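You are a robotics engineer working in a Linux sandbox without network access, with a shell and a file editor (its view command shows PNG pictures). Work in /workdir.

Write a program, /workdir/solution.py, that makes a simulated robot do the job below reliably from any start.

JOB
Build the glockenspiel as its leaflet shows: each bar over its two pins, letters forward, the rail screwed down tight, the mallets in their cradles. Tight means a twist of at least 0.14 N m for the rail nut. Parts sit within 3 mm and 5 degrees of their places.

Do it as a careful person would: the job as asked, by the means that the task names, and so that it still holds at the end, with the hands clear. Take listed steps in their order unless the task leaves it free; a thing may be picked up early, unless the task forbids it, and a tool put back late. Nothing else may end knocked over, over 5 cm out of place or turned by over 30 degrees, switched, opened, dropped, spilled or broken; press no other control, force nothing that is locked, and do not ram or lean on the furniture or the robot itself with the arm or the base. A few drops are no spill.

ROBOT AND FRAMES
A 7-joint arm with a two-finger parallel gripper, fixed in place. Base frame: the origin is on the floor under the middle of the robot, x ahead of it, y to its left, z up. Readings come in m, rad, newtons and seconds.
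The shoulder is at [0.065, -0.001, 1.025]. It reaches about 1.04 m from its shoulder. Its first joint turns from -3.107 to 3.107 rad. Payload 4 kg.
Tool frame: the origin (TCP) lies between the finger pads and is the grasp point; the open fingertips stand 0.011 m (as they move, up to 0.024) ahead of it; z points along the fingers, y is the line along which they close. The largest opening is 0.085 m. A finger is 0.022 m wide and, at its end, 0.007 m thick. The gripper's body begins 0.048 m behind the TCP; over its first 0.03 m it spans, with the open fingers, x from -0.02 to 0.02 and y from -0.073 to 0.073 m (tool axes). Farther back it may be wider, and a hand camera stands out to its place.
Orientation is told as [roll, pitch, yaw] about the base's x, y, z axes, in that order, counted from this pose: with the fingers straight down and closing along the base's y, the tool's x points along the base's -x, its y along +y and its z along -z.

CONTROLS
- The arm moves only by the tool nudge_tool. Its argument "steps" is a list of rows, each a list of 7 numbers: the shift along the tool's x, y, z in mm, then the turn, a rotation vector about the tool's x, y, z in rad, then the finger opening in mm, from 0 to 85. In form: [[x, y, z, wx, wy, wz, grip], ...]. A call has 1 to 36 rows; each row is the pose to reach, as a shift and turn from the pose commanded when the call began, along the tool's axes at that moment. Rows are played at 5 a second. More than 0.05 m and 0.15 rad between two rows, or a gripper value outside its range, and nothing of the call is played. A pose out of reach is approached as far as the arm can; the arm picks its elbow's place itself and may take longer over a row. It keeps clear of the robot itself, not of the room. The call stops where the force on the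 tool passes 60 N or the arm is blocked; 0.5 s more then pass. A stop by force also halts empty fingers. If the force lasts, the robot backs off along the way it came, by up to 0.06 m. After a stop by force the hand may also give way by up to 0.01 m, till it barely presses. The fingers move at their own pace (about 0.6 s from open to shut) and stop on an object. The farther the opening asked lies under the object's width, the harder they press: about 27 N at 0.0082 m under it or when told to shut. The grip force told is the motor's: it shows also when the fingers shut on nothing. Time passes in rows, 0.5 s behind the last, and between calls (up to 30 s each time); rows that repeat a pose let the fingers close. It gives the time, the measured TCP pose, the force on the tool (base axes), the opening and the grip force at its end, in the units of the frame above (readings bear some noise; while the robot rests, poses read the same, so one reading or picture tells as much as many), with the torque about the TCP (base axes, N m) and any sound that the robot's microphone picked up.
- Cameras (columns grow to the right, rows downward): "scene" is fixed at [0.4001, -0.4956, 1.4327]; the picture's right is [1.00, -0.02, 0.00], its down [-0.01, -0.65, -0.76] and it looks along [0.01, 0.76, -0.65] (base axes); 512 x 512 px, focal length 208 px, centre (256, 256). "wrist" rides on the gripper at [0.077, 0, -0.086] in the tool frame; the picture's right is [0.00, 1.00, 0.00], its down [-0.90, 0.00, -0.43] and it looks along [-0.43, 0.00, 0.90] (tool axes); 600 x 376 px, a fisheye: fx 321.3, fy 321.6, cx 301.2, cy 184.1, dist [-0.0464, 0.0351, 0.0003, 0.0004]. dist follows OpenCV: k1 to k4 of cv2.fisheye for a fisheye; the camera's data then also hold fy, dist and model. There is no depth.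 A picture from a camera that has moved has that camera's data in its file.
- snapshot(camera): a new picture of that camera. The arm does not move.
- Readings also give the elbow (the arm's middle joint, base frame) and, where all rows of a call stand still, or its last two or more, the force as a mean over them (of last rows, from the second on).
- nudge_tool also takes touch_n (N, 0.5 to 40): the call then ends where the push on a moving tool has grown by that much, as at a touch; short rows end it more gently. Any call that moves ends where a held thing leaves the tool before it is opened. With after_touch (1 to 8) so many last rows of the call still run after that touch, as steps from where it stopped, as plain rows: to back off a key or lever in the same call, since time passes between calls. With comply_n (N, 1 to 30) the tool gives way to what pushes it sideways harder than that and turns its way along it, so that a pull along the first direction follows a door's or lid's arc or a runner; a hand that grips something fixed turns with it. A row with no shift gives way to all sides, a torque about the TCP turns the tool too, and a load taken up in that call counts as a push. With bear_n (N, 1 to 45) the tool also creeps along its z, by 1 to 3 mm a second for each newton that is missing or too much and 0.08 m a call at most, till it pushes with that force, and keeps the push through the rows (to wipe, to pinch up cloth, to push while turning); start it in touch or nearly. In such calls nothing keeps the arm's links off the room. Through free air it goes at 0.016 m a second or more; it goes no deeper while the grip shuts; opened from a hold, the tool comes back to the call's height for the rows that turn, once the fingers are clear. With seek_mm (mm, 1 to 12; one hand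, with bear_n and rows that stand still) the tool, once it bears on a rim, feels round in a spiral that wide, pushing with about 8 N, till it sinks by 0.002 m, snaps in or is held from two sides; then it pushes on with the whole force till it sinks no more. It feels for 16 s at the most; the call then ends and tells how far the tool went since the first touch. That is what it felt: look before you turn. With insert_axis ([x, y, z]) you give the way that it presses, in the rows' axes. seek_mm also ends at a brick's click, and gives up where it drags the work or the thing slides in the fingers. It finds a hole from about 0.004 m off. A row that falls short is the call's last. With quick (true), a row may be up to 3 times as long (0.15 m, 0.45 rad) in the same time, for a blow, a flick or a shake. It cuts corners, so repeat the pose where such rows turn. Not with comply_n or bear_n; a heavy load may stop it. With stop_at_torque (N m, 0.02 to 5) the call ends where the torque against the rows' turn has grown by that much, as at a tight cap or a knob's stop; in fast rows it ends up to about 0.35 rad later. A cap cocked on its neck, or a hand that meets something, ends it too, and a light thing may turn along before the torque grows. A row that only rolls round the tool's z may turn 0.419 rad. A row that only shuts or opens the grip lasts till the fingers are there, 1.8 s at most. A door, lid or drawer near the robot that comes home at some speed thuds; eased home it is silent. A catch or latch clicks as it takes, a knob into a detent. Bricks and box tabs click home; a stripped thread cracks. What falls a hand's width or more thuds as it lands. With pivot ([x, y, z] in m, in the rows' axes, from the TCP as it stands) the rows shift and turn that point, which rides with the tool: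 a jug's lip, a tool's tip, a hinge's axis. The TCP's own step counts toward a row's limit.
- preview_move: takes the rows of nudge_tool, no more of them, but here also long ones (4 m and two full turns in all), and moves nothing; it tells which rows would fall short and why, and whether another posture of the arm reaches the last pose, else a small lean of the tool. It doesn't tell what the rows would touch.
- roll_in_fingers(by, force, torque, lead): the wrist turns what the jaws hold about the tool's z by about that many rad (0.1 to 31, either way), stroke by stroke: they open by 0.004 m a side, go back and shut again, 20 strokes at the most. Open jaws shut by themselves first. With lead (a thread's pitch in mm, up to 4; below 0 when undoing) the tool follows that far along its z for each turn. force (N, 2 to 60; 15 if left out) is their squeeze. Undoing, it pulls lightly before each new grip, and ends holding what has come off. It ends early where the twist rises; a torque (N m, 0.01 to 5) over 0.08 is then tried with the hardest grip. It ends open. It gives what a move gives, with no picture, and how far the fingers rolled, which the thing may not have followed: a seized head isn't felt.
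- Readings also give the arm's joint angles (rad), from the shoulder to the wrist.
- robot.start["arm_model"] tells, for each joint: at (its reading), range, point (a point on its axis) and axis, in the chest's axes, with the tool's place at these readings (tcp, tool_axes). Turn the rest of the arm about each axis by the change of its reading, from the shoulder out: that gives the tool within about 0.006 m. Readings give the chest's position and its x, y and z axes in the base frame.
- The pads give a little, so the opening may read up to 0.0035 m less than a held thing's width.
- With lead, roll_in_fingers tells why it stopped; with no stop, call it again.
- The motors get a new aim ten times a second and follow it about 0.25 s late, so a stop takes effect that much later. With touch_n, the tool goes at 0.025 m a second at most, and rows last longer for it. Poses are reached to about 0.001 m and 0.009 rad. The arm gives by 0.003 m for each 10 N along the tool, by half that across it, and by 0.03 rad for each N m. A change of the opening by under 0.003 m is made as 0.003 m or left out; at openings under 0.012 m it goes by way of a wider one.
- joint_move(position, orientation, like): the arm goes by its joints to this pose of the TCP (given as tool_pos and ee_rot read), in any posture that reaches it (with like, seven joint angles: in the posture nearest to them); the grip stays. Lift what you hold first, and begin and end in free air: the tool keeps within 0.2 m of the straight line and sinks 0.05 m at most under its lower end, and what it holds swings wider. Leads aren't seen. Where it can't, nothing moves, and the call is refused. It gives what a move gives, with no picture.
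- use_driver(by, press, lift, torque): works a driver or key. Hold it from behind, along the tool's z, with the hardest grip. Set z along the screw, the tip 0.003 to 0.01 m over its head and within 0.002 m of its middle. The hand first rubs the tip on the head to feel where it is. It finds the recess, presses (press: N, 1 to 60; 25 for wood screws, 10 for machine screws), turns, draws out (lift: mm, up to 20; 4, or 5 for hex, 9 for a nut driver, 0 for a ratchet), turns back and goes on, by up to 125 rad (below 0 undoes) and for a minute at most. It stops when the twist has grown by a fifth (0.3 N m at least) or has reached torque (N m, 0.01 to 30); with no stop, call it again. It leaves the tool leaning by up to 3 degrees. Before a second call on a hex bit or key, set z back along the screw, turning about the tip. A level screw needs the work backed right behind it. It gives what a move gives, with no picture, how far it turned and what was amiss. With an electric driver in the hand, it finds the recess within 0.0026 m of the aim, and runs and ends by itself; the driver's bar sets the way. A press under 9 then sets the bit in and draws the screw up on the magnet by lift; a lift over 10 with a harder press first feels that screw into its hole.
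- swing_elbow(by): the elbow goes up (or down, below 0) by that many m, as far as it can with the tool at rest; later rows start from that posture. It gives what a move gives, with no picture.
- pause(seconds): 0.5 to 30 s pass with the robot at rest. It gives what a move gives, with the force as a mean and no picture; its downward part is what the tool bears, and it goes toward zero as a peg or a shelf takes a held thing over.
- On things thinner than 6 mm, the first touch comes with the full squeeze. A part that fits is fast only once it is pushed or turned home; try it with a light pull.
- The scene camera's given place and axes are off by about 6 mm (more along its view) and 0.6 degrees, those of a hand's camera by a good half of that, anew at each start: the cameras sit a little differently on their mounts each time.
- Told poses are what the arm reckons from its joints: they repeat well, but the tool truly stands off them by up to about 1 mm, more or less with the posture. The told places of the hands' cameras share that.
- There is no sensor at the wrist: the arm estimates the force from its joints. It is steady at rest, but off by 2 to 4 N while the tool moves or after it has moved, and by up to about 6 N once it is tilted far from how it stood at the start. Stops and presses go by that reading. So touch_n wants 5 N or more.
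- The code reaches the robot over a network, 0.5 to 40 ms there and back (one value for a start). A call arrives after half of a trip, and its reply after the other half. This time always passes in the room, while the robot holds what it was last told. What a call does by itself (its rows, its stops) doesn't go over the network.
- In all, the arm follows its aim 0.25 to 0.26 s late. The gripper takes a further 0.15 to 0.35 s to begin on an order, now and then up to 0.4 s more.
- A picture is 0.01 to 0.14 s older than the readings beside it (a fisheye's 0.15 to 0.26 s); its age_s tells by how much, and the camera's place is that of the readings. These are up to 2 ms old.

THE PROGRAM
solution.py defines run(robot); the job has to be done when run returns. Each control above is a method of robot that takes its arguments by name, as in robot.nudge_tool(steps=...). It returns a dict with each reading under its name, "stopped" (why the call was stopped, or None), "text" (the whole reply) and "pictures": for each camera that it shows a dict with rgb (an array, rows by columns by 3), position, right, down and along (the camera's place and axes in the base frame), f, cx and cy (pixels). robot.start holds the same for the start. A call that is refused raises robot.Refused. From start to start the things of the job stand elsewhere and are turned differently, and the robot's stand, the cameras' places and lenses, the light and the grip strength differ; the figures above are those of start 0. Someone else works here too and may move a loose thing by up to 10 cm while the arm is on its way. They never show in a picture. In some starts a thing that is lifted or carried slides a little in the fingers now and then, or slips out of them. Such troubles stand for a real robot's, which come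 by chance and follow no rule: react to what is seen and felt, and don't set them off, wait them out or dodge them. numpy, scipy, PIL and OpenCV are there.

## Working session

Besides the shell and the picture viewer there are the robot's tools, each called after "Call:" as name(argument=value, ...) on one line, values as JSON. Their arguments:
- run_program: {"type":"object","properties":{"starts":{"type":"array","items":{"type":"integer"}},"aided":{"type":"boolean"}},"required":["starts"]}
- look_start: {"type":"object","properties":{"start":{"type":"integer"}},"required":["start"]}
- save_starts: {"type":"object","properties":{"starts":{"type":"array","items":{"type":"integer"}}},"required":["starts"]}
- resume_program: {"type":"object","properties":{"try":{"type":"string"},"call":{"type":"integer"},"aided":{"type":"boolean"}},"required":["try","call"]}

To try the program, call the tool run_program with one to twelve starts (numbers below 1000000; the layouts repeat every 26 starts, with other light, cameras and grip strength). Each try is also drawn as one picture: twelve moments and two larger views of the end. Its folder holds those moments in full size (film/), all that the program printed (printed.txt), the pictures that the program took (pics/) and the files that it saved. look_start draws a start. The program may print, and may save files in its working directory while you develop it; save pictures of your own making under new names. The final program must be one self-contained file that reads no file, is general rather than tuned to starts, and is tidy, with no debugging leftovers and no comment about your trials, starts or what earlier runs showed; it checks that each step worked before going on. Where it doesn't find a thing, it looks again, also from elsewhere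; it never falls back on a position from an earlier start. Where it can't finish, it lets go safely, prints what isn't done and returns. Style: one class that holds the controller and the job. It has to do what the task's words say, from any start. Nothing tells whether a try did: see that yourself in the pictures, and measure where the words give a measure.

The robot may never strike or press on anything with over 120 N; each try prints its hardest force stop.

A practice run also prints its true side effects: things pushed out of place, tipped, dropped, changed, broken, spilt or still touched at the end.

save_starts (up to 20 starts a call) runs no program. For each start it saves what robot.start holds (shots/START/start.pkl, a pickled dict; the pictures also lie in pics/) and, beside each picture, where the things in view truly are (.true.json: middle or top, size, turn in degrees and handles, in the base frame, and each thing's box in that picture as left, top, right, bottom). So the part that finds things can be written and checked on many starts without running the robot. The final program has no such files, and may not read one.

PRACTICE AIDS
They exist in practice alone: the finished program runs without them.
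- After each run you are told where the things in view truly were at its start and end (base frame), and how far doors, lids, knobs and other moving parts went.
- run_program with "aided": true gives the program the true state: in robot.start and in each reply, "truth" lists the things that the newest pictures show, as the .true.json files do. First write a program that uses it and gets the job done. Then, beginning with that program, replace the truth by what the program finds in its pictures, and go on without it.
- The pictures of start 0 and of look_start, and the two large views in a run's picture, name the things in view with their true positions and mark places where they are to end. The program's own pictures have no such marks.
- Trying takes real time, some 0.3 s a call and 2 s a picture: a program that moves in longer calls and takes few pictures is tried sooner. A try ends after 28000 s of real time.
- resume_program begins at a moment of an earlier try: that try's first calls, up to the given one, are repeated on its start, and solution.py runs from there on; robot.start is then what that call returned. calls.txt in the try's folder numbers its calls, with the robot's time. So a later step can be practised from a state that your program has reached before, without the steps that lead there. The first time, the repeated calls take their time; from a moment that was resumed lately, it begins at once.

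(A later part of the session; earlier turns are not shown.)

```bash
cd /workdir/dev; cat p2_find.py p3_cal.py
```

```text
    # ---------------------------------------------------------------- finding things

    def overhead(self, view):
        """The picture laid flat on a plane just over the table, with a way back to places."""
        if 'overhead' not in view:
            eye, level = view['camera'][:3, 3], self.table + 15 * MM
            cell = max(eye[2] - level, 0.12) / 240
            steps = np.arange(-360, 361) * cell
            pixels = self.project(view, np.stack(np.broadcast_arrays(eye[0] + steps, eye[1] + steps[:, None], level), -1))
            image = self.sample(view['image'], pixels)

            def place(at, z):
                return eye + (np.r_[eye[:2] + (np.array(at) - 360) * cell, level] - eye) * (eye[2] - z) / (eye[2] - level)

            hsv = cv2.cvtColor(cv2.GaussianBlur(image, (0, 0), 1.0) + 2, cv2.COLOR_RGB2HSV)
            view['overhead'] = SimpleNamespace(
                cell=cell, place=place, hue=hsv[..., 0], saturation=hsv[..., 1], tones=np.log(image + 8),
                shade=np.log(image.mean(2) + 4), seen=self.visible(view, pixels))
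        return view['overhead']

    def blobs(self, view, hues, size, z):
        """Poses of patches that have about these hues and this length and width."""
        plan, found = self.overhead(view), []
        (length, width), low = size, hues[0]
        coloured = plan.seen & ((plan.hue - low) % 360 < hues[1] - low)
        disc = [cv2.getStructuringElement(cv2.MORPH_ELLIPSE, (2 * round(r / plan.cell) + 1,) * 2)
                for r in (min(width / 6, 6 * MM), min(width / 4, 8 * MM))]
        for least in (0.72, 0.56, 0.44, 0.36, 0.29, 0.22):
            mask = (coloured & (plan.saturation > least)).astype(np.uint8)
            mask = cv2.morphologyEx(cv2.morphologyEx(mask, cv2.MORPH_CLOSE, disc[0]), cv2.MORPH_OPEN, disc[1])
            for contour in cv2.findContours(mask, cv2.RETR_LIST, cv2.CHAIN_APPROX_SIMPLE)[0]:
                middle, sides, angle = cv2.minAreaRect(contour)
                long = max(sides) * plan.cell
                if not 0.7 * length < long < 1.2 * length:
                    continue
                moments = cv2.moments(contour)
                if not 0.55 * width < moments['m00'] * plan.cell ** 2 / long < 1.15 * width + 10 * MM:
                    continue
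                yaw = np.radians(angle) + (sides[1] > sides[0]) * np.pi / 2
                if width < 10 * MM:
                    across = np.array([-np.sin(yaw), np.cos(yaw)])
                    middle += across * (across @ (np.array([moments['m10'], moments['m01']]) / moments['m00'] - middle))
                missing = (length - long) / 2
                for along in (0, missing, -missing) if missing > 5 * MM else (0,):
                    guess = flat(plan.place(middle, z), yaw) @ pose((along, 0, 0))
                    if all(np.linalg.norm(guess[:3, 3] - other[:3, 3]) > 3 * MM for other in found):
                        found.append(guess)
        return found

    def ribbons(self, view, size, z):
        """Poses of pairs of straight edges of this length and width, for things on a like colour."""
        plan, found = self.overhead(view), []
        cell = np.linalg.norm(plan.place((1, 0), z) - plan.place((0, 0), z))
        slope = cv2.Scharr(plan.tones, -1, 1, 0) + 1j * cv2.Scharr(plan.tones, -1, 0, 1)
        grain = -(slope ** 2).sum(2) / ((np.abs(slope) ** 2).sum(2) + 3) * plan.seen
        length, half = round(size[0] / cell), round(size[1] / 2 / cell)
        for yaw in np.arange(0, np.pi, 0.02):
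            turn = cv2.getRotationMatrix2D((360, 360), np.degrees(yaw), 1)
            along = cv2.warpAffine((grain * np.exp(-2j * yaw)).real.astype(np.float32), turn, grain.shape)
            run = cv2.blur(along, (length, 2))
            score = np.minimum(np.roll(run, half, 0), np.roll(run, -half, 0))
            for row, column in np.argwhere((score > 0.25) & (score == cv2.dilate(score, np.ones((5, 41))))):
                found.append((score[row, column], plan.place(cv2.invertAffineTransform(turn) @ (column, row, 1), z), yaw))
        best = []
        for _, place, yaw in sorted(found, key=lambda entry: -entry[0]):
            if len(best) < 10 and all((np.abs(apply(inv(other), place)[:2]) > (20 * MM, 3 * MM)).any() for other in best):
                best.append(flat(place, yaw))
        return [guess @ pose((along, 0, 0)) for guess in best for along in (0, -10 * MM, 10 * MM)]

    def dark_spots(self, view, z, bored):
        """Places of dark spots of a nut's or a mallet head's size: with a darker middle, or else just grey."""
        plan = self.overhead(view)
        fine, bore, body, around = (cv2.GaussianBlur(plan.shade, (0, 0), s * MM / plan.cell) for s in (1.2, 3, 6, 12))
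        clear = cv2.erode(plan.seen.astype(np.uint8), np.ones((round(16 * MM / plan.cell),) * 2)) > 0
        dark = np.maximum(around - body + 0.02, 0) * clear
        score = np.sqrt(np.maximum(bore - fine, 0) * dark) if bored else dark
        peaks = (score == cv2.dilate(score, np.ones((11, 11)))) & (score > 0.03)
        rows, columns = np.nonzero(peaks & (bored | (plan.saturation < 0.35)))
        return [plan.place((columns[k], rows[k]), z) for k in np.argsort(-score[rows, columns])[:40 if bored else 10]]

    def shafts(self, view, z):
        """Poses of mallets: from each dark spot, the directions with the clearest pair of straight edges."""
        plan, found = self.overhead(view), []
        yaws, run = np.arange(0, 2 * np.pi, 0.01), np.linspace(25 * MM, HEAD_X - TAIL_X, 60)
        origin = plan.place((0, 0), z)
        cell = plan.place((1, 0), z)[0] - origin[0]
        for head in self.dark_spots(view, z, bored=False):
            tones = []
            for side in np.array([0, -2, 2]) * SHAFT_RADIUS:
                points = complex(*(head - origin)[:2]) + np.exp(1j * yaws)[:, None] * (1j * side - run)
                tones.append(self.sample(plan.tones, np.stack([points.real, points.imag], -1) / cell)[..., :2].mean(2))
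            score = np.clip(tones[0] - np.maximum(*tones[1:]), -0.1, 0.15).mean(1)
            if score.max() > 0.03:
                found.append(flat(head, yaws[score.argmax()]) @ pose((-HEAD_X, 0, 0)))
        return found

    def colours(self, view, place, xs, ys, z):
        """The colours at points of a thing; they are NaN where it is out of view."""
        pixels = self.project(view, apply(place, np.column_stack([a.ravel() for a in np.broadcast_arrays(xs, ys, z)])))
        return np.where(self.visible(view, pixels)[:, None], self.sample(view['image'], pixels) + 2, np.nan)

    def support(self, view, outline, place, hidden=()):
        """The points of an outline that are in view, in its own axes, which of them have an edge
        that stands out of the picture's grain, and which mark how far along its x the thing lies."""
        points, slopes, offset, contrast, _ = self.edges(view, outline, place, 2, hidden)
        found = (np.abs(offset) < 1.2) & (contrast > max(4, 1.1 * view['grain']))
        return apply(inv(place), points), found, np.abs(unit(slopes) @ place[:3, 0]) > 0.35

    def agreement(self, view, part, place):
        """How well a picture bears out a part's outline, its ends and holes above all, from 0 to 1."""
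        points, found, crosswise = self.support(view, part.outline, place)
        if part.kind == 'nut':
            return found.sum() / (len(found) + 2)
        ends = [found[crosswise & (side * points[:, 0] > 0)] for side in (1, -1)[:1 if part.kind == 'mallet' else 2]]
        ends = [end.mean() for end in ends if len(end) > 5]
        return (found.mean() + 2 * min(ends)) / 3 if ends else 0.0

    def shows(self, view, part, place):
        """Whether a picture takes in most of a part's place, from near by and from above."""
        sight = view['camera'][:3, 3] - place[:3, 3]
        seen = ~np.isnan(self.colours(view, place, np.linspace(-0.9, 0.9, 11) * part.half[0], 0, 0)[:, 0])
        enough = {'nut': seen.all(), 'mallet': seen[-1]}.get(part.kind, seen[0] or seen[-1]) and seen.mean() > 0.5
        return enough and np.linalg.norm(sight) < 0.45 and unit(sight)[2] > 0.6

    def likeness(self, view, part, place):
        """How much a picture looks like a part at a pose, from 0 to 1."""
        if part.kind == 'nut' and part.on_edge:
            angles = np.arange(12) * np.pi / 6
            body, around = (self.colours(view, place, x * np.cos(angles), y * np.sin(angles), 0)
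                            for x, y in ((3 * MM, 7 * MM), (16 * MM, 18 * MM)))
            if np.isnan(body).any() or np.isnan(around).all():
                return 0.0
            flaws = [(np.median(body) / np.nanmedian(around) - 0.8) / 0.2, (hue_and_saturation(body)[1] - 0.33) / 0.2,
                     (0.87 - self.agreement(view, part, place)) / 0.45]
            return float(np.clip(1 - max(flaws), 0, 1))
        if part.kind == 'nut':
            angles, radii = np.arange(12) * np.pi / 6, np.array([[0.7], [5.2], [6.8], [8.4]]) * MM
            seen = self.colours(view, place, radii * np.cos(angles), radii * np.sin(angles), NUT_HEIGHT / 2)
            if np.isnan(seen[:12]).any():
                return 0.0
            low, face, high = np.nanpercentile(seen[12:].mean(1), [8, 50, 92])
            bore, patchy = seen[:12].mean() / face, ((high - low) / face - 0.2) / 0.35
            flaws = [(bore - 0.4) / 0.4, min(patchy, 3 * bore), (hue_and_saturation(seen[12:])[1] - 0.33) / 0.2]
            return float(np.clip(1 - max(flaws), 0, 1))
        run = np.linspace(-0.4, 0.4, 15)[:, None] * part.length
        face = self.colours(view, place, run, np.array([-0.25, 0.25]) * part.width, 0)
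        if np.isnan(face).all():
            return 0.0
        (hue, saturation), face = hue_and_saturation(face), np.nanmedian(face, 0)
        if (hue - part.hues[0] + 12) % 360 > part.hues[1] - part.hues[0] + 24 or saturation < 0.15:
            return 0.0
        if part.kind == 'mallet':
            spread = np.array([-4, 0, 4]) * MM
            plain = np.median(self.colours(view, place, HEAD_X + spread[:, None], spread, 0)) > 0.6 * face.mean()
        else:
            axis, sight = np.eye(3)[1 if part.on_edge else 2], unit(apply(inv(place), view['camera'][:3, 3]))
            hole, side = STUD_X if part.kind == 'rail' else NODE * part.length, np.sign(sight) * axis * part.half
            holes, beside = (self.colours(view, place, [-x, x], *side[1:]) for x in (hole, hole - 8 * MM))
            plain = (np.linalg.norm(holes - beside, axis=1) < 0.2 * np.linalg.norm(beside, axis=1)).any()
            plain &= abs(sight @ axis) > 0.5
        return self.agreement(view, part, place) * (0.3 if plain else 1)

    def letter_end(self, views, part, place):
        """Toward 1 if a bar's letter is at its end toward -x, toward -1 if at the other, about 0 if none shows."""
        ink, run, across = [], np.linspace(0.34, 0.45, 9)[:, None] * part.length, np.linspace(-5, 5, 9) * MM
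        for view in views:
            ends = np.array([self.colours(view, place, side * run, across, BAR_HEIGHT / 2) for side in (-1, 1)])
            if not np.isnan(ends).any():
                face = np.median(ends, (0, 1))
                plain, white = np.percentile(ends[..., np.argmin(face)], (30, 92), 1)
                ink.append((white - plain) / face.max())
        near, far = np.mean(ink, 0) if ink else (0, 0)
        return (near - far) / (near + far + 0.05)

    def guesses(self, view, part, astray):
        """Rough poses for a part. One that has gone astray may lie on the frame, at any of its heights."""
        heights = np.array([3, 16, 29, 42]) * MM + part.half[2] if astray else np.array([part.rest])
        size, eye, middle = (part.length, part.width), view['camera'][:3, 3], self.table + heights.mean()
        if part.kind == 'mallet':
            found = self.shafts(view, middle) if astray else []
            yield from (mat @ pose((0, MAT_MALLET_Y, part.rest)) for mat in self.mats)
        elif part.kind != 'nut':
            found = self.blobs(view, part.hues, size, middle)
            found += self.ribbons(view, size, middle) if astray and part.kind == 'rail' else []
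        elif part.on_edge:
            found = [flat(spot, yaw) for spot in self.dark_spots(view, middle, False) for yaw in np.arange(6) * np.pi / 6]
        else:
            found = [flat(spot - part.half * UP) for spot in self.dark_spots(view, middle + part.half[2], True)]
        for guess, z in product(found, self.table + heights):
            guess = shifted(guess, (eye - guess[:3, 3]) * (z - middle) / (eye[2] - middle))
            if z < self.table + 25 * MM or (np.abs(apply(inv(self.frame), guess[:3, 3])) < PLATE + 0.04)[:2].all():
                yield guess

    def judge(self, views, part, place):
        """A part's likeness over all pictures that show it; those that have it in their middle count most."""
        total, weight = 0.0, 0.1
        for view in views:
            if self.shows(view, part, place):
                nearby = self.fit([view], part.outline, place, (1.5, 1.5, 0.5, 0, 0, 10), (3, 2))[0]
                share = unit(apply(inv(view['camera']), place[:3, 3]))[2] ** 6
                total += share * max(self.likeness(view, part, there) for there in (place, nearby))
                weight += share
        return total / weight

    def vacant(self, part, place):
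        """Whether a pose for a part is not that of another part, or inside one."""
        ends = np.array([[-1], [1]]) * part.half * (1, 0, 0) * (part.kind != 'nut')
        twins = [self.place_of(other) for other in self.kit
                 if other.kind == part.kind and other is not part and other.pose is not None]
        if any(np.abs(apply(twin, ends) - apply(place, ends))[:, :2].max() < 8 * MM for twin in twins if part.kind != 'bar'):
            return False
        obstacles = self.obstacles(part)
        return clearance([(place, part.half * 0.5)], [obstacles[0], *self.others(part), obstacles[-1]]) > -1 * MM

    def search(self, views, part, astray=False):
        """The poses at which pictures show a part, with their likeness, the likeliest first."""
        found, tip = [], 100 if astray else 10
        for view in views:
            for guess in self.guesses(view, part, astray):
                if not self.shows(view, part, guess) or any(gap(guess, other)[0] < 8 * MM and mark > 0.8
                                                            for mark, other in found):
                    continue
                if part.kind in ('bar', 'rail'):
                    guess = self.fit([view], part.outline, guess, (8, 8, 5, tip / 2, tip / 2, 100))[0]
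                elif part.kind == 'mallet':
                    guess = self.fit([view], part.outline, guess, (6, 3, 2, 0, 5, 20), (5, 3, 2)[astray:])[0]
                elif part.on_edge:
                    guess = max((self.fit([view], part.outline, guess, (5, 5, 0, 0, 0, 300), reaches)
                                 for reaches in ((12, 8, 5, 3, 2), (6, 4, 2))), key=lambda fit: fit[1])[0]
                elif self.likeness(view, part, guess) > 0.15:
                    guess = self.fit([view], part.outline, guess, (2, 2, 0, 0, 0, 0), (3, 2))[0]
                if self.likeness(view, part, guess) < 0.5:
                    continue
                showing = [other for other in views if other is view or self.shows(other, part, guess)]
                slack = {'nut': (3, 3, 3, 0, 0, 60), 'mallet': (5, 5, 4, 0, tip, 30)}.get(part.kind, (5, 5, 4, tip, tip, 30))
                if astray:
                    starts = [(guess, slack, (8, 6, 4, 3, 2)), (guess, slack, (3, 2))]
                else:
                    level = flat((*guess[:2, 3], self.table + part.rest), yaw_of(guess))
                    starts = [(guess, slack, (6, 4, 3, 2)), (level, np.multiply(slack, (1, 1, 0, 0, 0, 1)), (6, 4, 3, 2))]
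                places = [self.fit(showing, part.outline, *start)[0] for start in starts]
                found += [(self.judge(views, part, place), place) for place in places if self.vacant(part, place)]
        return sorted(found, key=lambda entry: -entry[0])

    def find_leaflet(self, views):
        """The leaflet stands behind the frame; it matters only as a thing to keep clear of."""
        hidden, best = placed(self.frame, frame_boxes()), 0.15
        for x, y, yaw in product(np.linspace(-0.12, 0.12, 7), (0.135, 0.16, 0.185), (-0.05, 0.05)):
            place = self.fit(views, leaflet_outline, self.frame @ flat((x, y, 0), yaw), (20, 20, 0, 0, 0, 50),
                             (24, 14, 8, 4), hidden)[0]
            found = [self.edges(view, leaflet_outline, place, 4, hidden) for view in views]
            points, _, offset, contrast, _ = (np.concatenate(column) for column in zip(*found))
            sides, clear = points[:, 2] > self.table + MM, contrast ** 2 / (contrast ** 2 + 100) * (np.abs(offset) < 3)
            share = np.prod([clear[group].sum() / (group.sum() + 5) for group in (sides, ~sides)])
            if share > best:
                self.leaflet, best = place, share


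    # ---------------------------------------------------------------- getting ready

    def spot_frame(self, view):
        """The frame's pose, if a picture shows it. Once found, it is known which way round it stands."""
        plates = self.blobs(view, (15, 45), 2 * PLATE[:2], self.table + PLATE[2])
        guesses = [plate @ flat(-PLATE * UP, turn) for plate, turn in product(plates, (0, np.pi))]
        fits = [self.fit([view], frame_outline, guess, (15, 15, 15, 5, 5, 100), (10, 6, 4, 3, 2, 1.5), self.on_frame(guess))
                for guess in guesses if self.frame is None or gap(guess, self.frame)[1] < 1]
        place, share = max(fits, key=lambda fit: fit[1], default=(None, 0))
        return flat(place[:3, 3], yaw_of(place)) if share > 0.75 else None

    def find_frame(self):
        """Looks round from high above the table."""
        self.frame = None
        for radius, lean in ((0.45, 0.65), (0.55, 0.8), (0.4, 0.4)):
            for bearing in np.radians([30, 0, 60, -30, 90]):
                tool = self.perch(bearing, radius, lean)
                self.unwind(tool)
                self.move(tool, opening=0.085, rest=2)
                self.frame = self.spot_frame(self.look())
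                if self.frame is not None:
                    return
        raise Setback('the frame is not to be seen')

    def calibrate(self):
        """Finds how the camera sits on the hand, from views of the frame that have to agree, and its colour cast."""
        sightings = []
        for eye, turn, lean in (((0, 60, 270), 0, 0.1), ((-40, 40, 200), 1.2, 0), ((10, 30, 205), 1.45, 0.55),
                                ((0, 60, 190), 0, 0), ((-10, 30, 205), -1.45, 0.55), ((40, 40, 200), -1.2, 0)):
            tool = hand((0, 0, 0), yaw_of(self.frame) + np.pi / 2 + turn, lean)
            tool = shifted(tool, apply(self.frame, np.array(eye) * MM) - (tool @ self.mount)[:3, 3])
            self.travel(shifted(tool, -1.2 * self.frame[:3, 1] * max(0, self.stretch(tool) - 0.71)))
            view = self.look()
            place, share = self.fit([view], frame_outline, self.frame, (8, 8, 8, 10, 10, 30), (16, 10, 6, 4, 3, 2, 1.5))
            if share < 0.7:
                raise Setback('the frame is not where it was seen')
            sightings.append((view, place))
            self.frame = flat(place[:3, 3], yaw_of(place))
        points = np.array([(x, y, 0.025) for x in (-0.12, 0.12) for y in (-0.05, 0.07)])

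        def misfit(p):
            trim, frame = pose(p[:3], p[3:6]), apply(flat(p[6:9], p[9]), points)
            errors = [apply(view['told'] @ trim @ inv(view['camera']) @ place, points) - frame for view, place in sightings]
            return np.r_[np.ravel(errors) / (0.8 * MM), p[:3] / (4 * MM), p[3:6] / 0.007]

        best = least_squares(misfit, np.r_[np.zeros(6), self.frame[:3, 3], yaw_of(self.frame)], x_scale=MM)
        if best.fun[:-6].std() > 1:
            raise Setback('the views of the frame do not agree')
        self.trim, self.frame, self.table = pose(best.x[:3], best.x[3:6]), flat(best.x[6:9], best.x[9]), best.x[8]
        wood = np.nanmedian(np.vstack([self.colours(view, place, np.linspace(-0.14, 0.14, 15)[:, None],
                                                    np.linspace(-0.1, -0.04, 7), PLATE[2]) for view, place in sightings]), 0)
        self.balance *= PLATE_COLOUR / wood * wood.sum() / PLATE_COLOUR.sum()

    def survey(self, distance, shift):
        """Pictures of the whole table round the frame."""
        spots = [(120, -140), (330, -140), (330, 10), (330, 170), (120, 110),
                 (-120, 110), (-330, 170), (-330, 10), (-330, -140), (-120, -140)]
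        views = [self.look_at(apply(self.frame, (x * MM * (1 + 3 * shift), y * MM + shift, 0)), distance, 8 * shift)
                 for x, y in spots]
        if self.leaflet is None:
            self.find_leaflet([view for view in views[2:8] if view])
        return [view for view in views if view]

    def take_stock(self):
        """Finds the parts and the mats under the bars, and gives each nut the nearer stud."""
        for distance, shift in SURVEYS:
            views = self.survey(distance, shift)
            for part in self.kit:
                for mark, place in self.search(views, part)[:1] if part.pose is None else ():
                    if mark > 0.45:
                        showing = [view for view in views if self.shows(view, part, place)]
                        self.note(showing, part, self.level(showing, part, place, 5 * MM))
                        self.mats = self.find_mats()
            if self.leaflet is not None and all(part.pose is not None for part in self.kit):
                break
        left, right = (part for part in self.kit if part.kind == 'nut')
        if left.pose is not None and right.pose is not None and (right.pose - left.pose)[:3, 3] @ self.frame[:3, 0] < 0:
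            left.pose, right.pose = right.pose, left.pose

    def find_mats(self):
        """The poses of the mats, from the row of bars on either side of the frame."""
        bars = [inv(self.frame) @ part.pose for part in self.kit if part.kind == 'bar' and part.pose is not None]
        rows = [np.array([bar for bar in bars if side * bar[0, 3] > 0]) for side in (-1, 1)]
        return [self.frame @ flat((*row[:, :2, 3].mean(0), 0), np.median(-np.arctan(row[:, 0, 0] / row[:, 1, 0])))
                @ pose((0, -MAT_BARS_Y, 0)) for row in rows if len(row) > 2]

    # ---------------------------------------------------------------- keeping track

    def note(self, views, part, place):
        """Takes a pose for a part, a bar's with its letter at the proper end if that is to be seen."""
        part.pose = place
        if part.kind == 'bar':
            letter = self.letter_end(views, part, place)
            part.pose, part.face_down = place @ flat((0, 0, 0), np.pi * (letter < 0)), abs(letter) < 0.5

    def close_views(self, part, place):
        """Three pictures of a place from different sides."""
        distance = 0.16 + 0.17 * part.length
        views = [self.look_at(place[:3, 3], distance, turn, slant) for turn, slant in ((0.9, 0.4), (-0.9, 0.4), (0, -0.4))]
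        return [view for view in views if view]

    def level(self, views, part, place, within):
        """A part's pose as lying level on the table, a mat, its rest there or the plate, if it nearly does."""
        beyond = [((np.abs(apply(inv(under), place[:3, 3])) - size)[:2].max(), size[2])
                  for under, size in [(self.frame, PLATE)] + [(mat, MAT) for mat in self.mats]]
        floors = [top for out, top in beyond if out < 15 * MM] + ([0] if min(beyond)[0] > -15 * MM else [])
        rests = [floor + part.half[2] for floor in floors]
        if part.kind in ('bar', 'mallet') and beyond[0][0] > 0:
            rests.append(part.rest)
        height = place[2, 3] - self.table
        rest = min(rests, key=lambda rest: abs(rest - height))
        if abs(rest - height) > within or abs(place[2, 0]) * part.half[0] > within:
            return place
        sight = np.mean([view['camera'][:3, 3] for view in views] or [place[:3, 3] + UP], 0) - place[:3, 3]
        place = flat(place[:3, 3] + sight * (rest - height) / sight[2], yaw_of(place))
        return self.fit(views, part.outline, place, (3, 3, 0, 0, 0, 30), (5, 3, 2, 1.5))[0]

    def settle(self, views, part, place):
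        """The likeness and the pose of a part in close pictures: level, unless a free fit is clearly better."""
        slack = {'nut': (3, 3, 6, 120, 120, 60), 'mallet': (6, 5, 8, 0, 80, 60)}.get(part.kind, (6, 5, 8, 120, 100, 60))
        starts = [(0, 0), (0, 4)] + [(roll, 0) for roll in (-0.6, 0.6) if part.kind in ('bar', 'rail')]
        fits = [self.fit(views, part.outline, place @ pose(turn=(roll, 0, 0)), slack, (14, 10, 7, 5, 3, 2, 1.5)[skip:])
                for roll, skip in starts]
        free = max(fits, key=lambda fit: fit[1] + 0.02 * (fit is fits[0]))[0]
        if part.kind == 'mallet':
            free = flat(free[:3, 3], yaw_of(free)) @ pose(turn=(0, -np.arcsin(free[2, 0]), 0))
        level = self.level(views, part, free, (20 if part.kind == 'nut' else 8) * MM)
        corners = box_points(part.half, 1)
        near = np.abs(apply(free, corners) - apply(level, corners))[:, 2].max() < (3 if part.kind == 'nut' else 1.5) * MM
        shares = [self.fit(views, part.outline, place, (0.1, 0.1, 0.1, 0, 0, 0), (2,))[1] for place in (free, level)]
        place = level if near or shares[0] < shares[1] + 0.06 else free
        return self.judge(views, part, place), place

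    def examine(self, part, guess):
        """Looks closely whether a part lies at a pose or near it, and notes just how."""
        for _ in range(2):
            part.pose = guess
            views = self.close_views(part, guess)
            found = [(*(self.settle(views, part, guess) if views else (0, guess)), part.forms[part.on_edge])]
            for form in part.forms:
                if max(mark for mark, _, _ in found) < 0.75:
                    vars(part).update(form)
                    found += [(*self.settle(views, part, place), form) for _, place in self.search(views, part, astray=True)[:2]]
            mark, place, form = max(found, key=lambda entry: entry[0])
            vars(part).update(form, pose=None)
            print(part.name, 'examined', fmt(inv(self.frame) @ place), np.round([f[0] for f in found], 2), 'EDGE' * part.on_edge)  # DEV
            if mark < 0.5 or not self.vacant(part, place):
                return False
            self.note(views, part, place)
            if gap(guess, place)[0] < 30 * MM:
                break
            guess = part.pose
        return True

    def locate(self, part):
        """Finds a part anew: where it last was, round that place, or anywhere on the table."""
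        def sweeps():
            if last is not None:
                middle = np.r_[last[:2, 3], self.table]
                views = [self.look_at(middle + self.frame[:3, :3] @ by, 0.27, turn)
                         for by, turn in (((0, -0.06, 0), 0), ((-0.07, 0.04, 0), 0.4), ((0.07, 0.04, 0), -0.4))]
                yield [view for view in views if view]
            for distance, shift in SURVEYS:
                yield self.survey(distance, shift)

        last = part.pose
        if last is not None and self.examine(part, last):
            return
        for views in sweeps():
            for form in part.forms:
                vars(part).update(form)
                for mark, place in self.search(views, part, astray=True)[:2]:
                    vars(part).update(form)
                    if mark > 0.4 and self.examine(part, place):
                        return
        raise Failure(f'the {part.name} is not to be seen')

    def on_frame(self, frame):
        """Boxes round the parts that are in their places; those of bars take in the pins."""
        return [box for part in self.kit if part.done
                for box in bulk(part, frame @ part.seat) + [(frame @ part.seat, np.r_[part.half[0], 3 * MM, 8 * MM])] * (part.kind == 'bar')]

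    def follow_frame(self, views, hidden=()):
        """The frame is loose, so its pose is renewed from each picture that aims a part at it."""
        hidden = [*hidden, *self.on_frame(self.frame)]
        place, share = self.fit(views, frame_outline, self.frame, (3, 3, 0.7, 1.5, 1.5, 15), (10, 6, 4, 3, 2, 1.5), hidden)
        print('   frame', fmt(inv(self.frame) @ place), round(share, 2))  # DEV
        if share < 0.45:
            raise Setback('the frame is not where it was')
        self.frame = flat((*place[:2, 3], self.table), yaw_of(place))
        return place

    def check_frame(self):
        """Looks from high above whether the frame still stands where it stood."""
        view = self.look_at(self.frame[:3, 3], 0.34)
        place = view and self.spot_frame(view)
        if place is not None:
            self.frame = flat((*place[:2, 3], self.table), yaw_of(place))
```

```bash
cd /workdir/dev; sed -n '/^def clearance/,$p' p0_head.py; sed -n '1,/^    def play/p' p1_motion.py; sed -n '/^    def play/,+8p' p1_motion.py
```

```text
def clearance(ones, others):
    """The least gap between two lists of boxes, by their separating axes; pairs that are far apart are left out."""
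    (a, half_a), (b, half_b) = (map(np.array, zip(*boxes)) for boxes in (ones, others))
    apart = (np.linalg.norm(b[None, :, :3, 3] - a[:, None, :3, 3], axis=2)
             - np.linalg.norm(half_a, axis=1)[:, None] - np.linalg.norm(half_b, axis=1))
    i, j = np.nonzero(apart <= max(apart.min(), 20 * MM))
    back = a[i, :3, :3].swapaxes(1, 2)
    turn, shift = back @ b[j, :3, :3], back @ (b[j] - a[i])[:, :3, 3:]
    own, theirs = np.broadcast_to(np.eye(3), turn.shape), turn.swapaxes(1, 2)
    axes = unit(np.concatenate([own, theirs, np.cross(own[:, :, None], theirs[:, None]).reshape(-1, 9, 3)], 1))
    gaps = np.abs(axes @ shift) - np.abs(axes) @ half_a[i, :, None] - np.abs(axes @ turn) @ half_b[j, :, None]
    return gaps.max(1).min()


def behind(eye, points, boxes, margin=1.2 * MM):
    """Which points the boxes hide from the eye."""
    hit = np.zeros(len(points), bool)
    for place, half in boxes:
        start, ends = apply(inv(place), eye), apply(inv(place), points)
        shares = (np.array([-1, 1])[:, None, None] * (half + margin) - start) / (ends - start + 1e-12)
        enter, leave = shares.min(0).max(1), shares.max(0).min(1)
        hit |= (enter < leave) & (enter < 1) & (leave > 0)
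    return hit


def grip_at(x, z, heading, lean, width):
    """A tool pose in a part's axes; the pads close on the place x and reach down to the height z."""
    tool, tip = hand((0, 0, 0), heading, lean), tip_length(width)
    middle = apply(tool, (-0.87 * PAD_HALF * np.tanh(lean / 0.4), 0, tip))
    lowest = apply(tool, [(-PAD_HALF, 0, tip), (PAD_HALF, 0, tip)])[:, 2].min()
    return shifted(tool, (x - middle[0], -middle[1], z - lowest))


def make_part(kind, name, seat, turns, forms, **facts):
    """A part of the kit.

    seat: its pose in the frame's axes; seats: the same with the turns that may be added, each with a
    cost; hover: how far over its seat it is just clear; rest: the height of its origin as it comes;
    length, hues: of its coloured face; turning: the grips that turn it over or round; tried, stuck:
    where it has been gripped and pushed.
    Its forms, lying flat and standing on its edge, differ in these facts. half: the half sizes of a
    box round it; width: what the fingers close on; grips: the ways to hold it, each with a cost.
    """
    return SimpleNamespace(kind=kind, name=name, seat=seat, seats=[(cost, seat @ turn) for cost, turn in turns],
                           forms=forms, pose=None, done=False, face_down=False, tried=[], stuck=[], **forms[0], **facts)


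def slab_forms(outline, half, spots, depth):
    """The forms of a bar or the rail, which is gripped at these spots, each with its cost, down to that depth."""
    def form(on_edge, outline, half, depth):
        grips = [(cost + 400 * high + (lean < 0), grip_at(x * np.cos(heading), high - depth, heading, lean, 2 * half[1]))
                 for (cost, x), high, heading, lean in product(spots, (0, 1.5 * MM), (0, np.pi), np.arange(-4, 5) * 0.15)]
        return dict(on_edge=on_edge, outline=outline, half=half, width=2 * half[1], grips=grips)

    return [form(False, outline, half, depth), form(True, partial(turned_outline, outline, [0, 2, 1]), half[[0, 2, 1]], 0)]


def make_bar(index):
    length = BAR_LENGTHS[index]
    spots = [(20 * abs(x), x) for x in np.linspace(-1, 1, 9) * (length / 2 - 8 * MM)]
    forms = slab_forms(partial(bar_outline, index), np.array([length, BAR_WIDTH, BAR_HEIGHT]) / 2, spots, BAR_HEIGHT / 2)
    turning = [(0, grip_at((12 * MM - length / 2) * np.cos(heading), -BAR_HEIGHT / 2, heading, lean, BAR_WIDTH))
               for heading, lean in product((0, np.pi), (0.6, 0.7, 0.8, 0.9))]
    seat = flat((PIN_X[index], ROW_Y - NODE * length, FELT_Z + BAR_HEIGHT / 2), np.pi / 2)
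    return make_part('bar', f'{BAR_NAMES[index]} bar', seat, [(0, pose())], forms, turning=turning, length=length,
                     hues=BAR_HUES[index], rest=SLAT_Z + BAR_HEIGHT / 2, hover=13 * MM)


def make_rail():
    spots = [(25 * abs(x - 0.078), x) for x in (0.078, 0.092, 0.063, 0.048, 0.033)]
    turns = [(12 * abs(roll), pose(turn=(roll, 0, 0)) @ flat((0, 0, 0), yaw))
             for roll, yaw in product(np.linspace(-0.16, 0.16, 17), (0, np.pi))]
    return make_part('rail', 'rail', flat((0, ROW_Y, COLLAR_Z + RAIL_HALF[2])), turns,
                     slab_forms(rail_outline, RAIL_HALF, spots, 2.5 * MM), length=2 * RAIL_HALF[0], hues=(8, 34),
                     rest=RAIL_HALF[2], hover=24 * MM)


def make_nut(which, x):
    width, half, circle = 2 * NUT_RADIUS, np.array([NUT_RADIUS, NUT_RADIUS, NUT_HEIGHT / 2]), np.arange(96) * np.pi / 48
    lying = dict(on_edge=False, outline=nut_outline, half=half,
                 grips=[(100 * high, grip_at(0, high - 4 * MM, heading, lean, width))
                        for high, heading, lean in product((0, 3.5 * MM), circle, np.linspace(0, 1.1, 12) ** 0.7)])
    standing = dict(on_edge=True, outline=partial(turned_outline, nut_outline, [2, 0, 1]), half=half[[2, 0, 1]],
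                    grips=[(100 * abs(aside), grip_at(aside, -6 * MM, heading, lean, width))
                           for aside, heading, lean in product((0, -7 * MM, 7 * MM), (0, np.pi), np.arange(-3, 7) * 0.15)])
    return make_part('nut', f'{which} nut', flat((x, ROW_Y, COLLAR_Z + 2 * RAIL_HALF[2] + NUT_HEIGHT / 2)),
                     [(0, flat((0, 0, 0), yaw)) for yaw in circle[::4]], [lying, standing],
                     turning=[(0, grip_at(0, -4 * MM, 0, lean, width)) for lean in (0.9, 1.0, 1.1)],
                     width=width, length=width, rest=NUT_HEIGHT / 2, hover=15 * MM)


def make_mallet(which, y):
    """Only grips near the head, with the camera on that side, show the head in the fingers."""
    width, leans = 2 * SHAFT_RADIUS, (-0.25, 0, 0.25, 0.5)
    grips = [(15 * abs(x - 0.04) + 200 * high + (lean < 0), pose(turn=(roll, 0, 0)) @ grip_at(x, high - 6 * MM, 0, lean, width))
             for x, high, roll, lean in product((0.04, 0.025, 0.055), (0, 3 * MM), np.linspace(-0.75, 0.75, 11), leans)]
    turning = [(15 * abs(x - 0.04), grip_at(x, -5 * MM, heading, lean, width))
               for x, heading, lean in product((0.06, 0.04, 0.02, 0.005), (0, np.pi), leans)]
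    lying = dict(on_edge=False, outline=mallet_outline, half=np.array([HEAD_X + HEAD_RADIUS, SHAFT_RADIUS, SHAFT_RADIUS]))
    return make_part('mallet', f'{which} mallet', flat((0, y, CRADLE_Z)),
                     [(0, pose(turn=(roll, 0, 0))) for roll in np.linspace(-0.9, 0.9, 13)], [lying], grips=grips,
                     turning=turning, width=width, length=192 * MM, hues=(12, 55), rest=REST_MALLET_Z, hover=15 * MM)


def make_kit():
    """The parts, in the leaflet's order."""
    return [*map(make_bar, range(8)), make_rail(), make_nut('left', -STUD_X), make_nut('right', STUD_X),
            make_mallet('rear', CRADLE_Y[0]), make_mallet('front', CRADLE_Y[1])]


def bulk(part, place):
    """Boxes round a part at a pose."""
    head = [(place @ pose((HEAD_X, 0, 0)), np.full(3, HEAD_RADIUS))] if part.kind == 'mallet' else []
    return [(place, part.half)] + head
class Setback(Exception):
    """A step did not work and may be tried again."""


class Failure(Exception):
    """The job cannot go on."""


class Builder:
    """The controller of the arm, its sight, and the job."""

    def __init__(self, robot):
        self.robot = robot
        self.reading = robot.start
        self.aim = self.tool                  # the pose that the arm was last told to hold
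        self.opening = min(self.reading['width'], 0.085)
        arm = robot.start['arm_model']
        self.shoulder = np.array(robot.start['chest position']) + [*arm['point'][0][:2], arm['point'][1][2]]
        self.mount = pose(MOUNT_PLACE, Rotation.from_euler('xyz', MOUNT_ANGLES).as_matrix())
        self.trim = pose()                    # the camera's true pose in its told pose
        self.balance = np.ones(3)             # gains that take the colour cast out of its pictures
        self.table = TABLE_Z
        self.frame = self.leaflet = None
        self.kit = make_kit()
        self.mats = []
        self.part = self.held = None          # the part in the fingers and its pose in the tool's axes

    # ---------------------------------------------------------------- moving

    @property
    def tool(self):
        turn = Rotation.from_euler('xyz', self.reading['ee_rot']).as_matrix() @ np.diag([-1.0, 1.0, -1.0])
        return pose(self.reading['tool_pos'], turn)

    def stands_at(self, tool):
        return np.all(np.less(gap(tool, self.tool), (6 * MM, 0.05)))

    def to_wrist(self, tool):
        """The line from the shoulder to the wrist that a tool pose needs."""
        return tool[:3, 3] - WRIST_TO_TCP * tool[:3, 2] - self.shoulder

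    def stretch(self, tool):
        return np.linalg.norm(self.to_wrist(tool))

    def bearing(self, place):
        return np.arctan2(place[1] - self.shoulder[1], place[0] - self.shoulder[0])

    def play(self, poses, opening=None, **options):
    def play(self, poses, opening=None, **options):
        """Goes through poses, one a row. Returns why the arm stopped early, if it did."""
        if opening is not None:
            self.opening = opening
        for first in range(0, len(poses), 36):
            part, start = poses[first:first + 36], self.aim
            rows = [[*(d[:3, 3] / MM).tolist(), *rotvec(d).tolist(), float(self.opening / MM)]
                    for d in (inv(start) @ p for p in part)]
            self.reading = self.robot.nudge_tool(steps=rows, **options)
```

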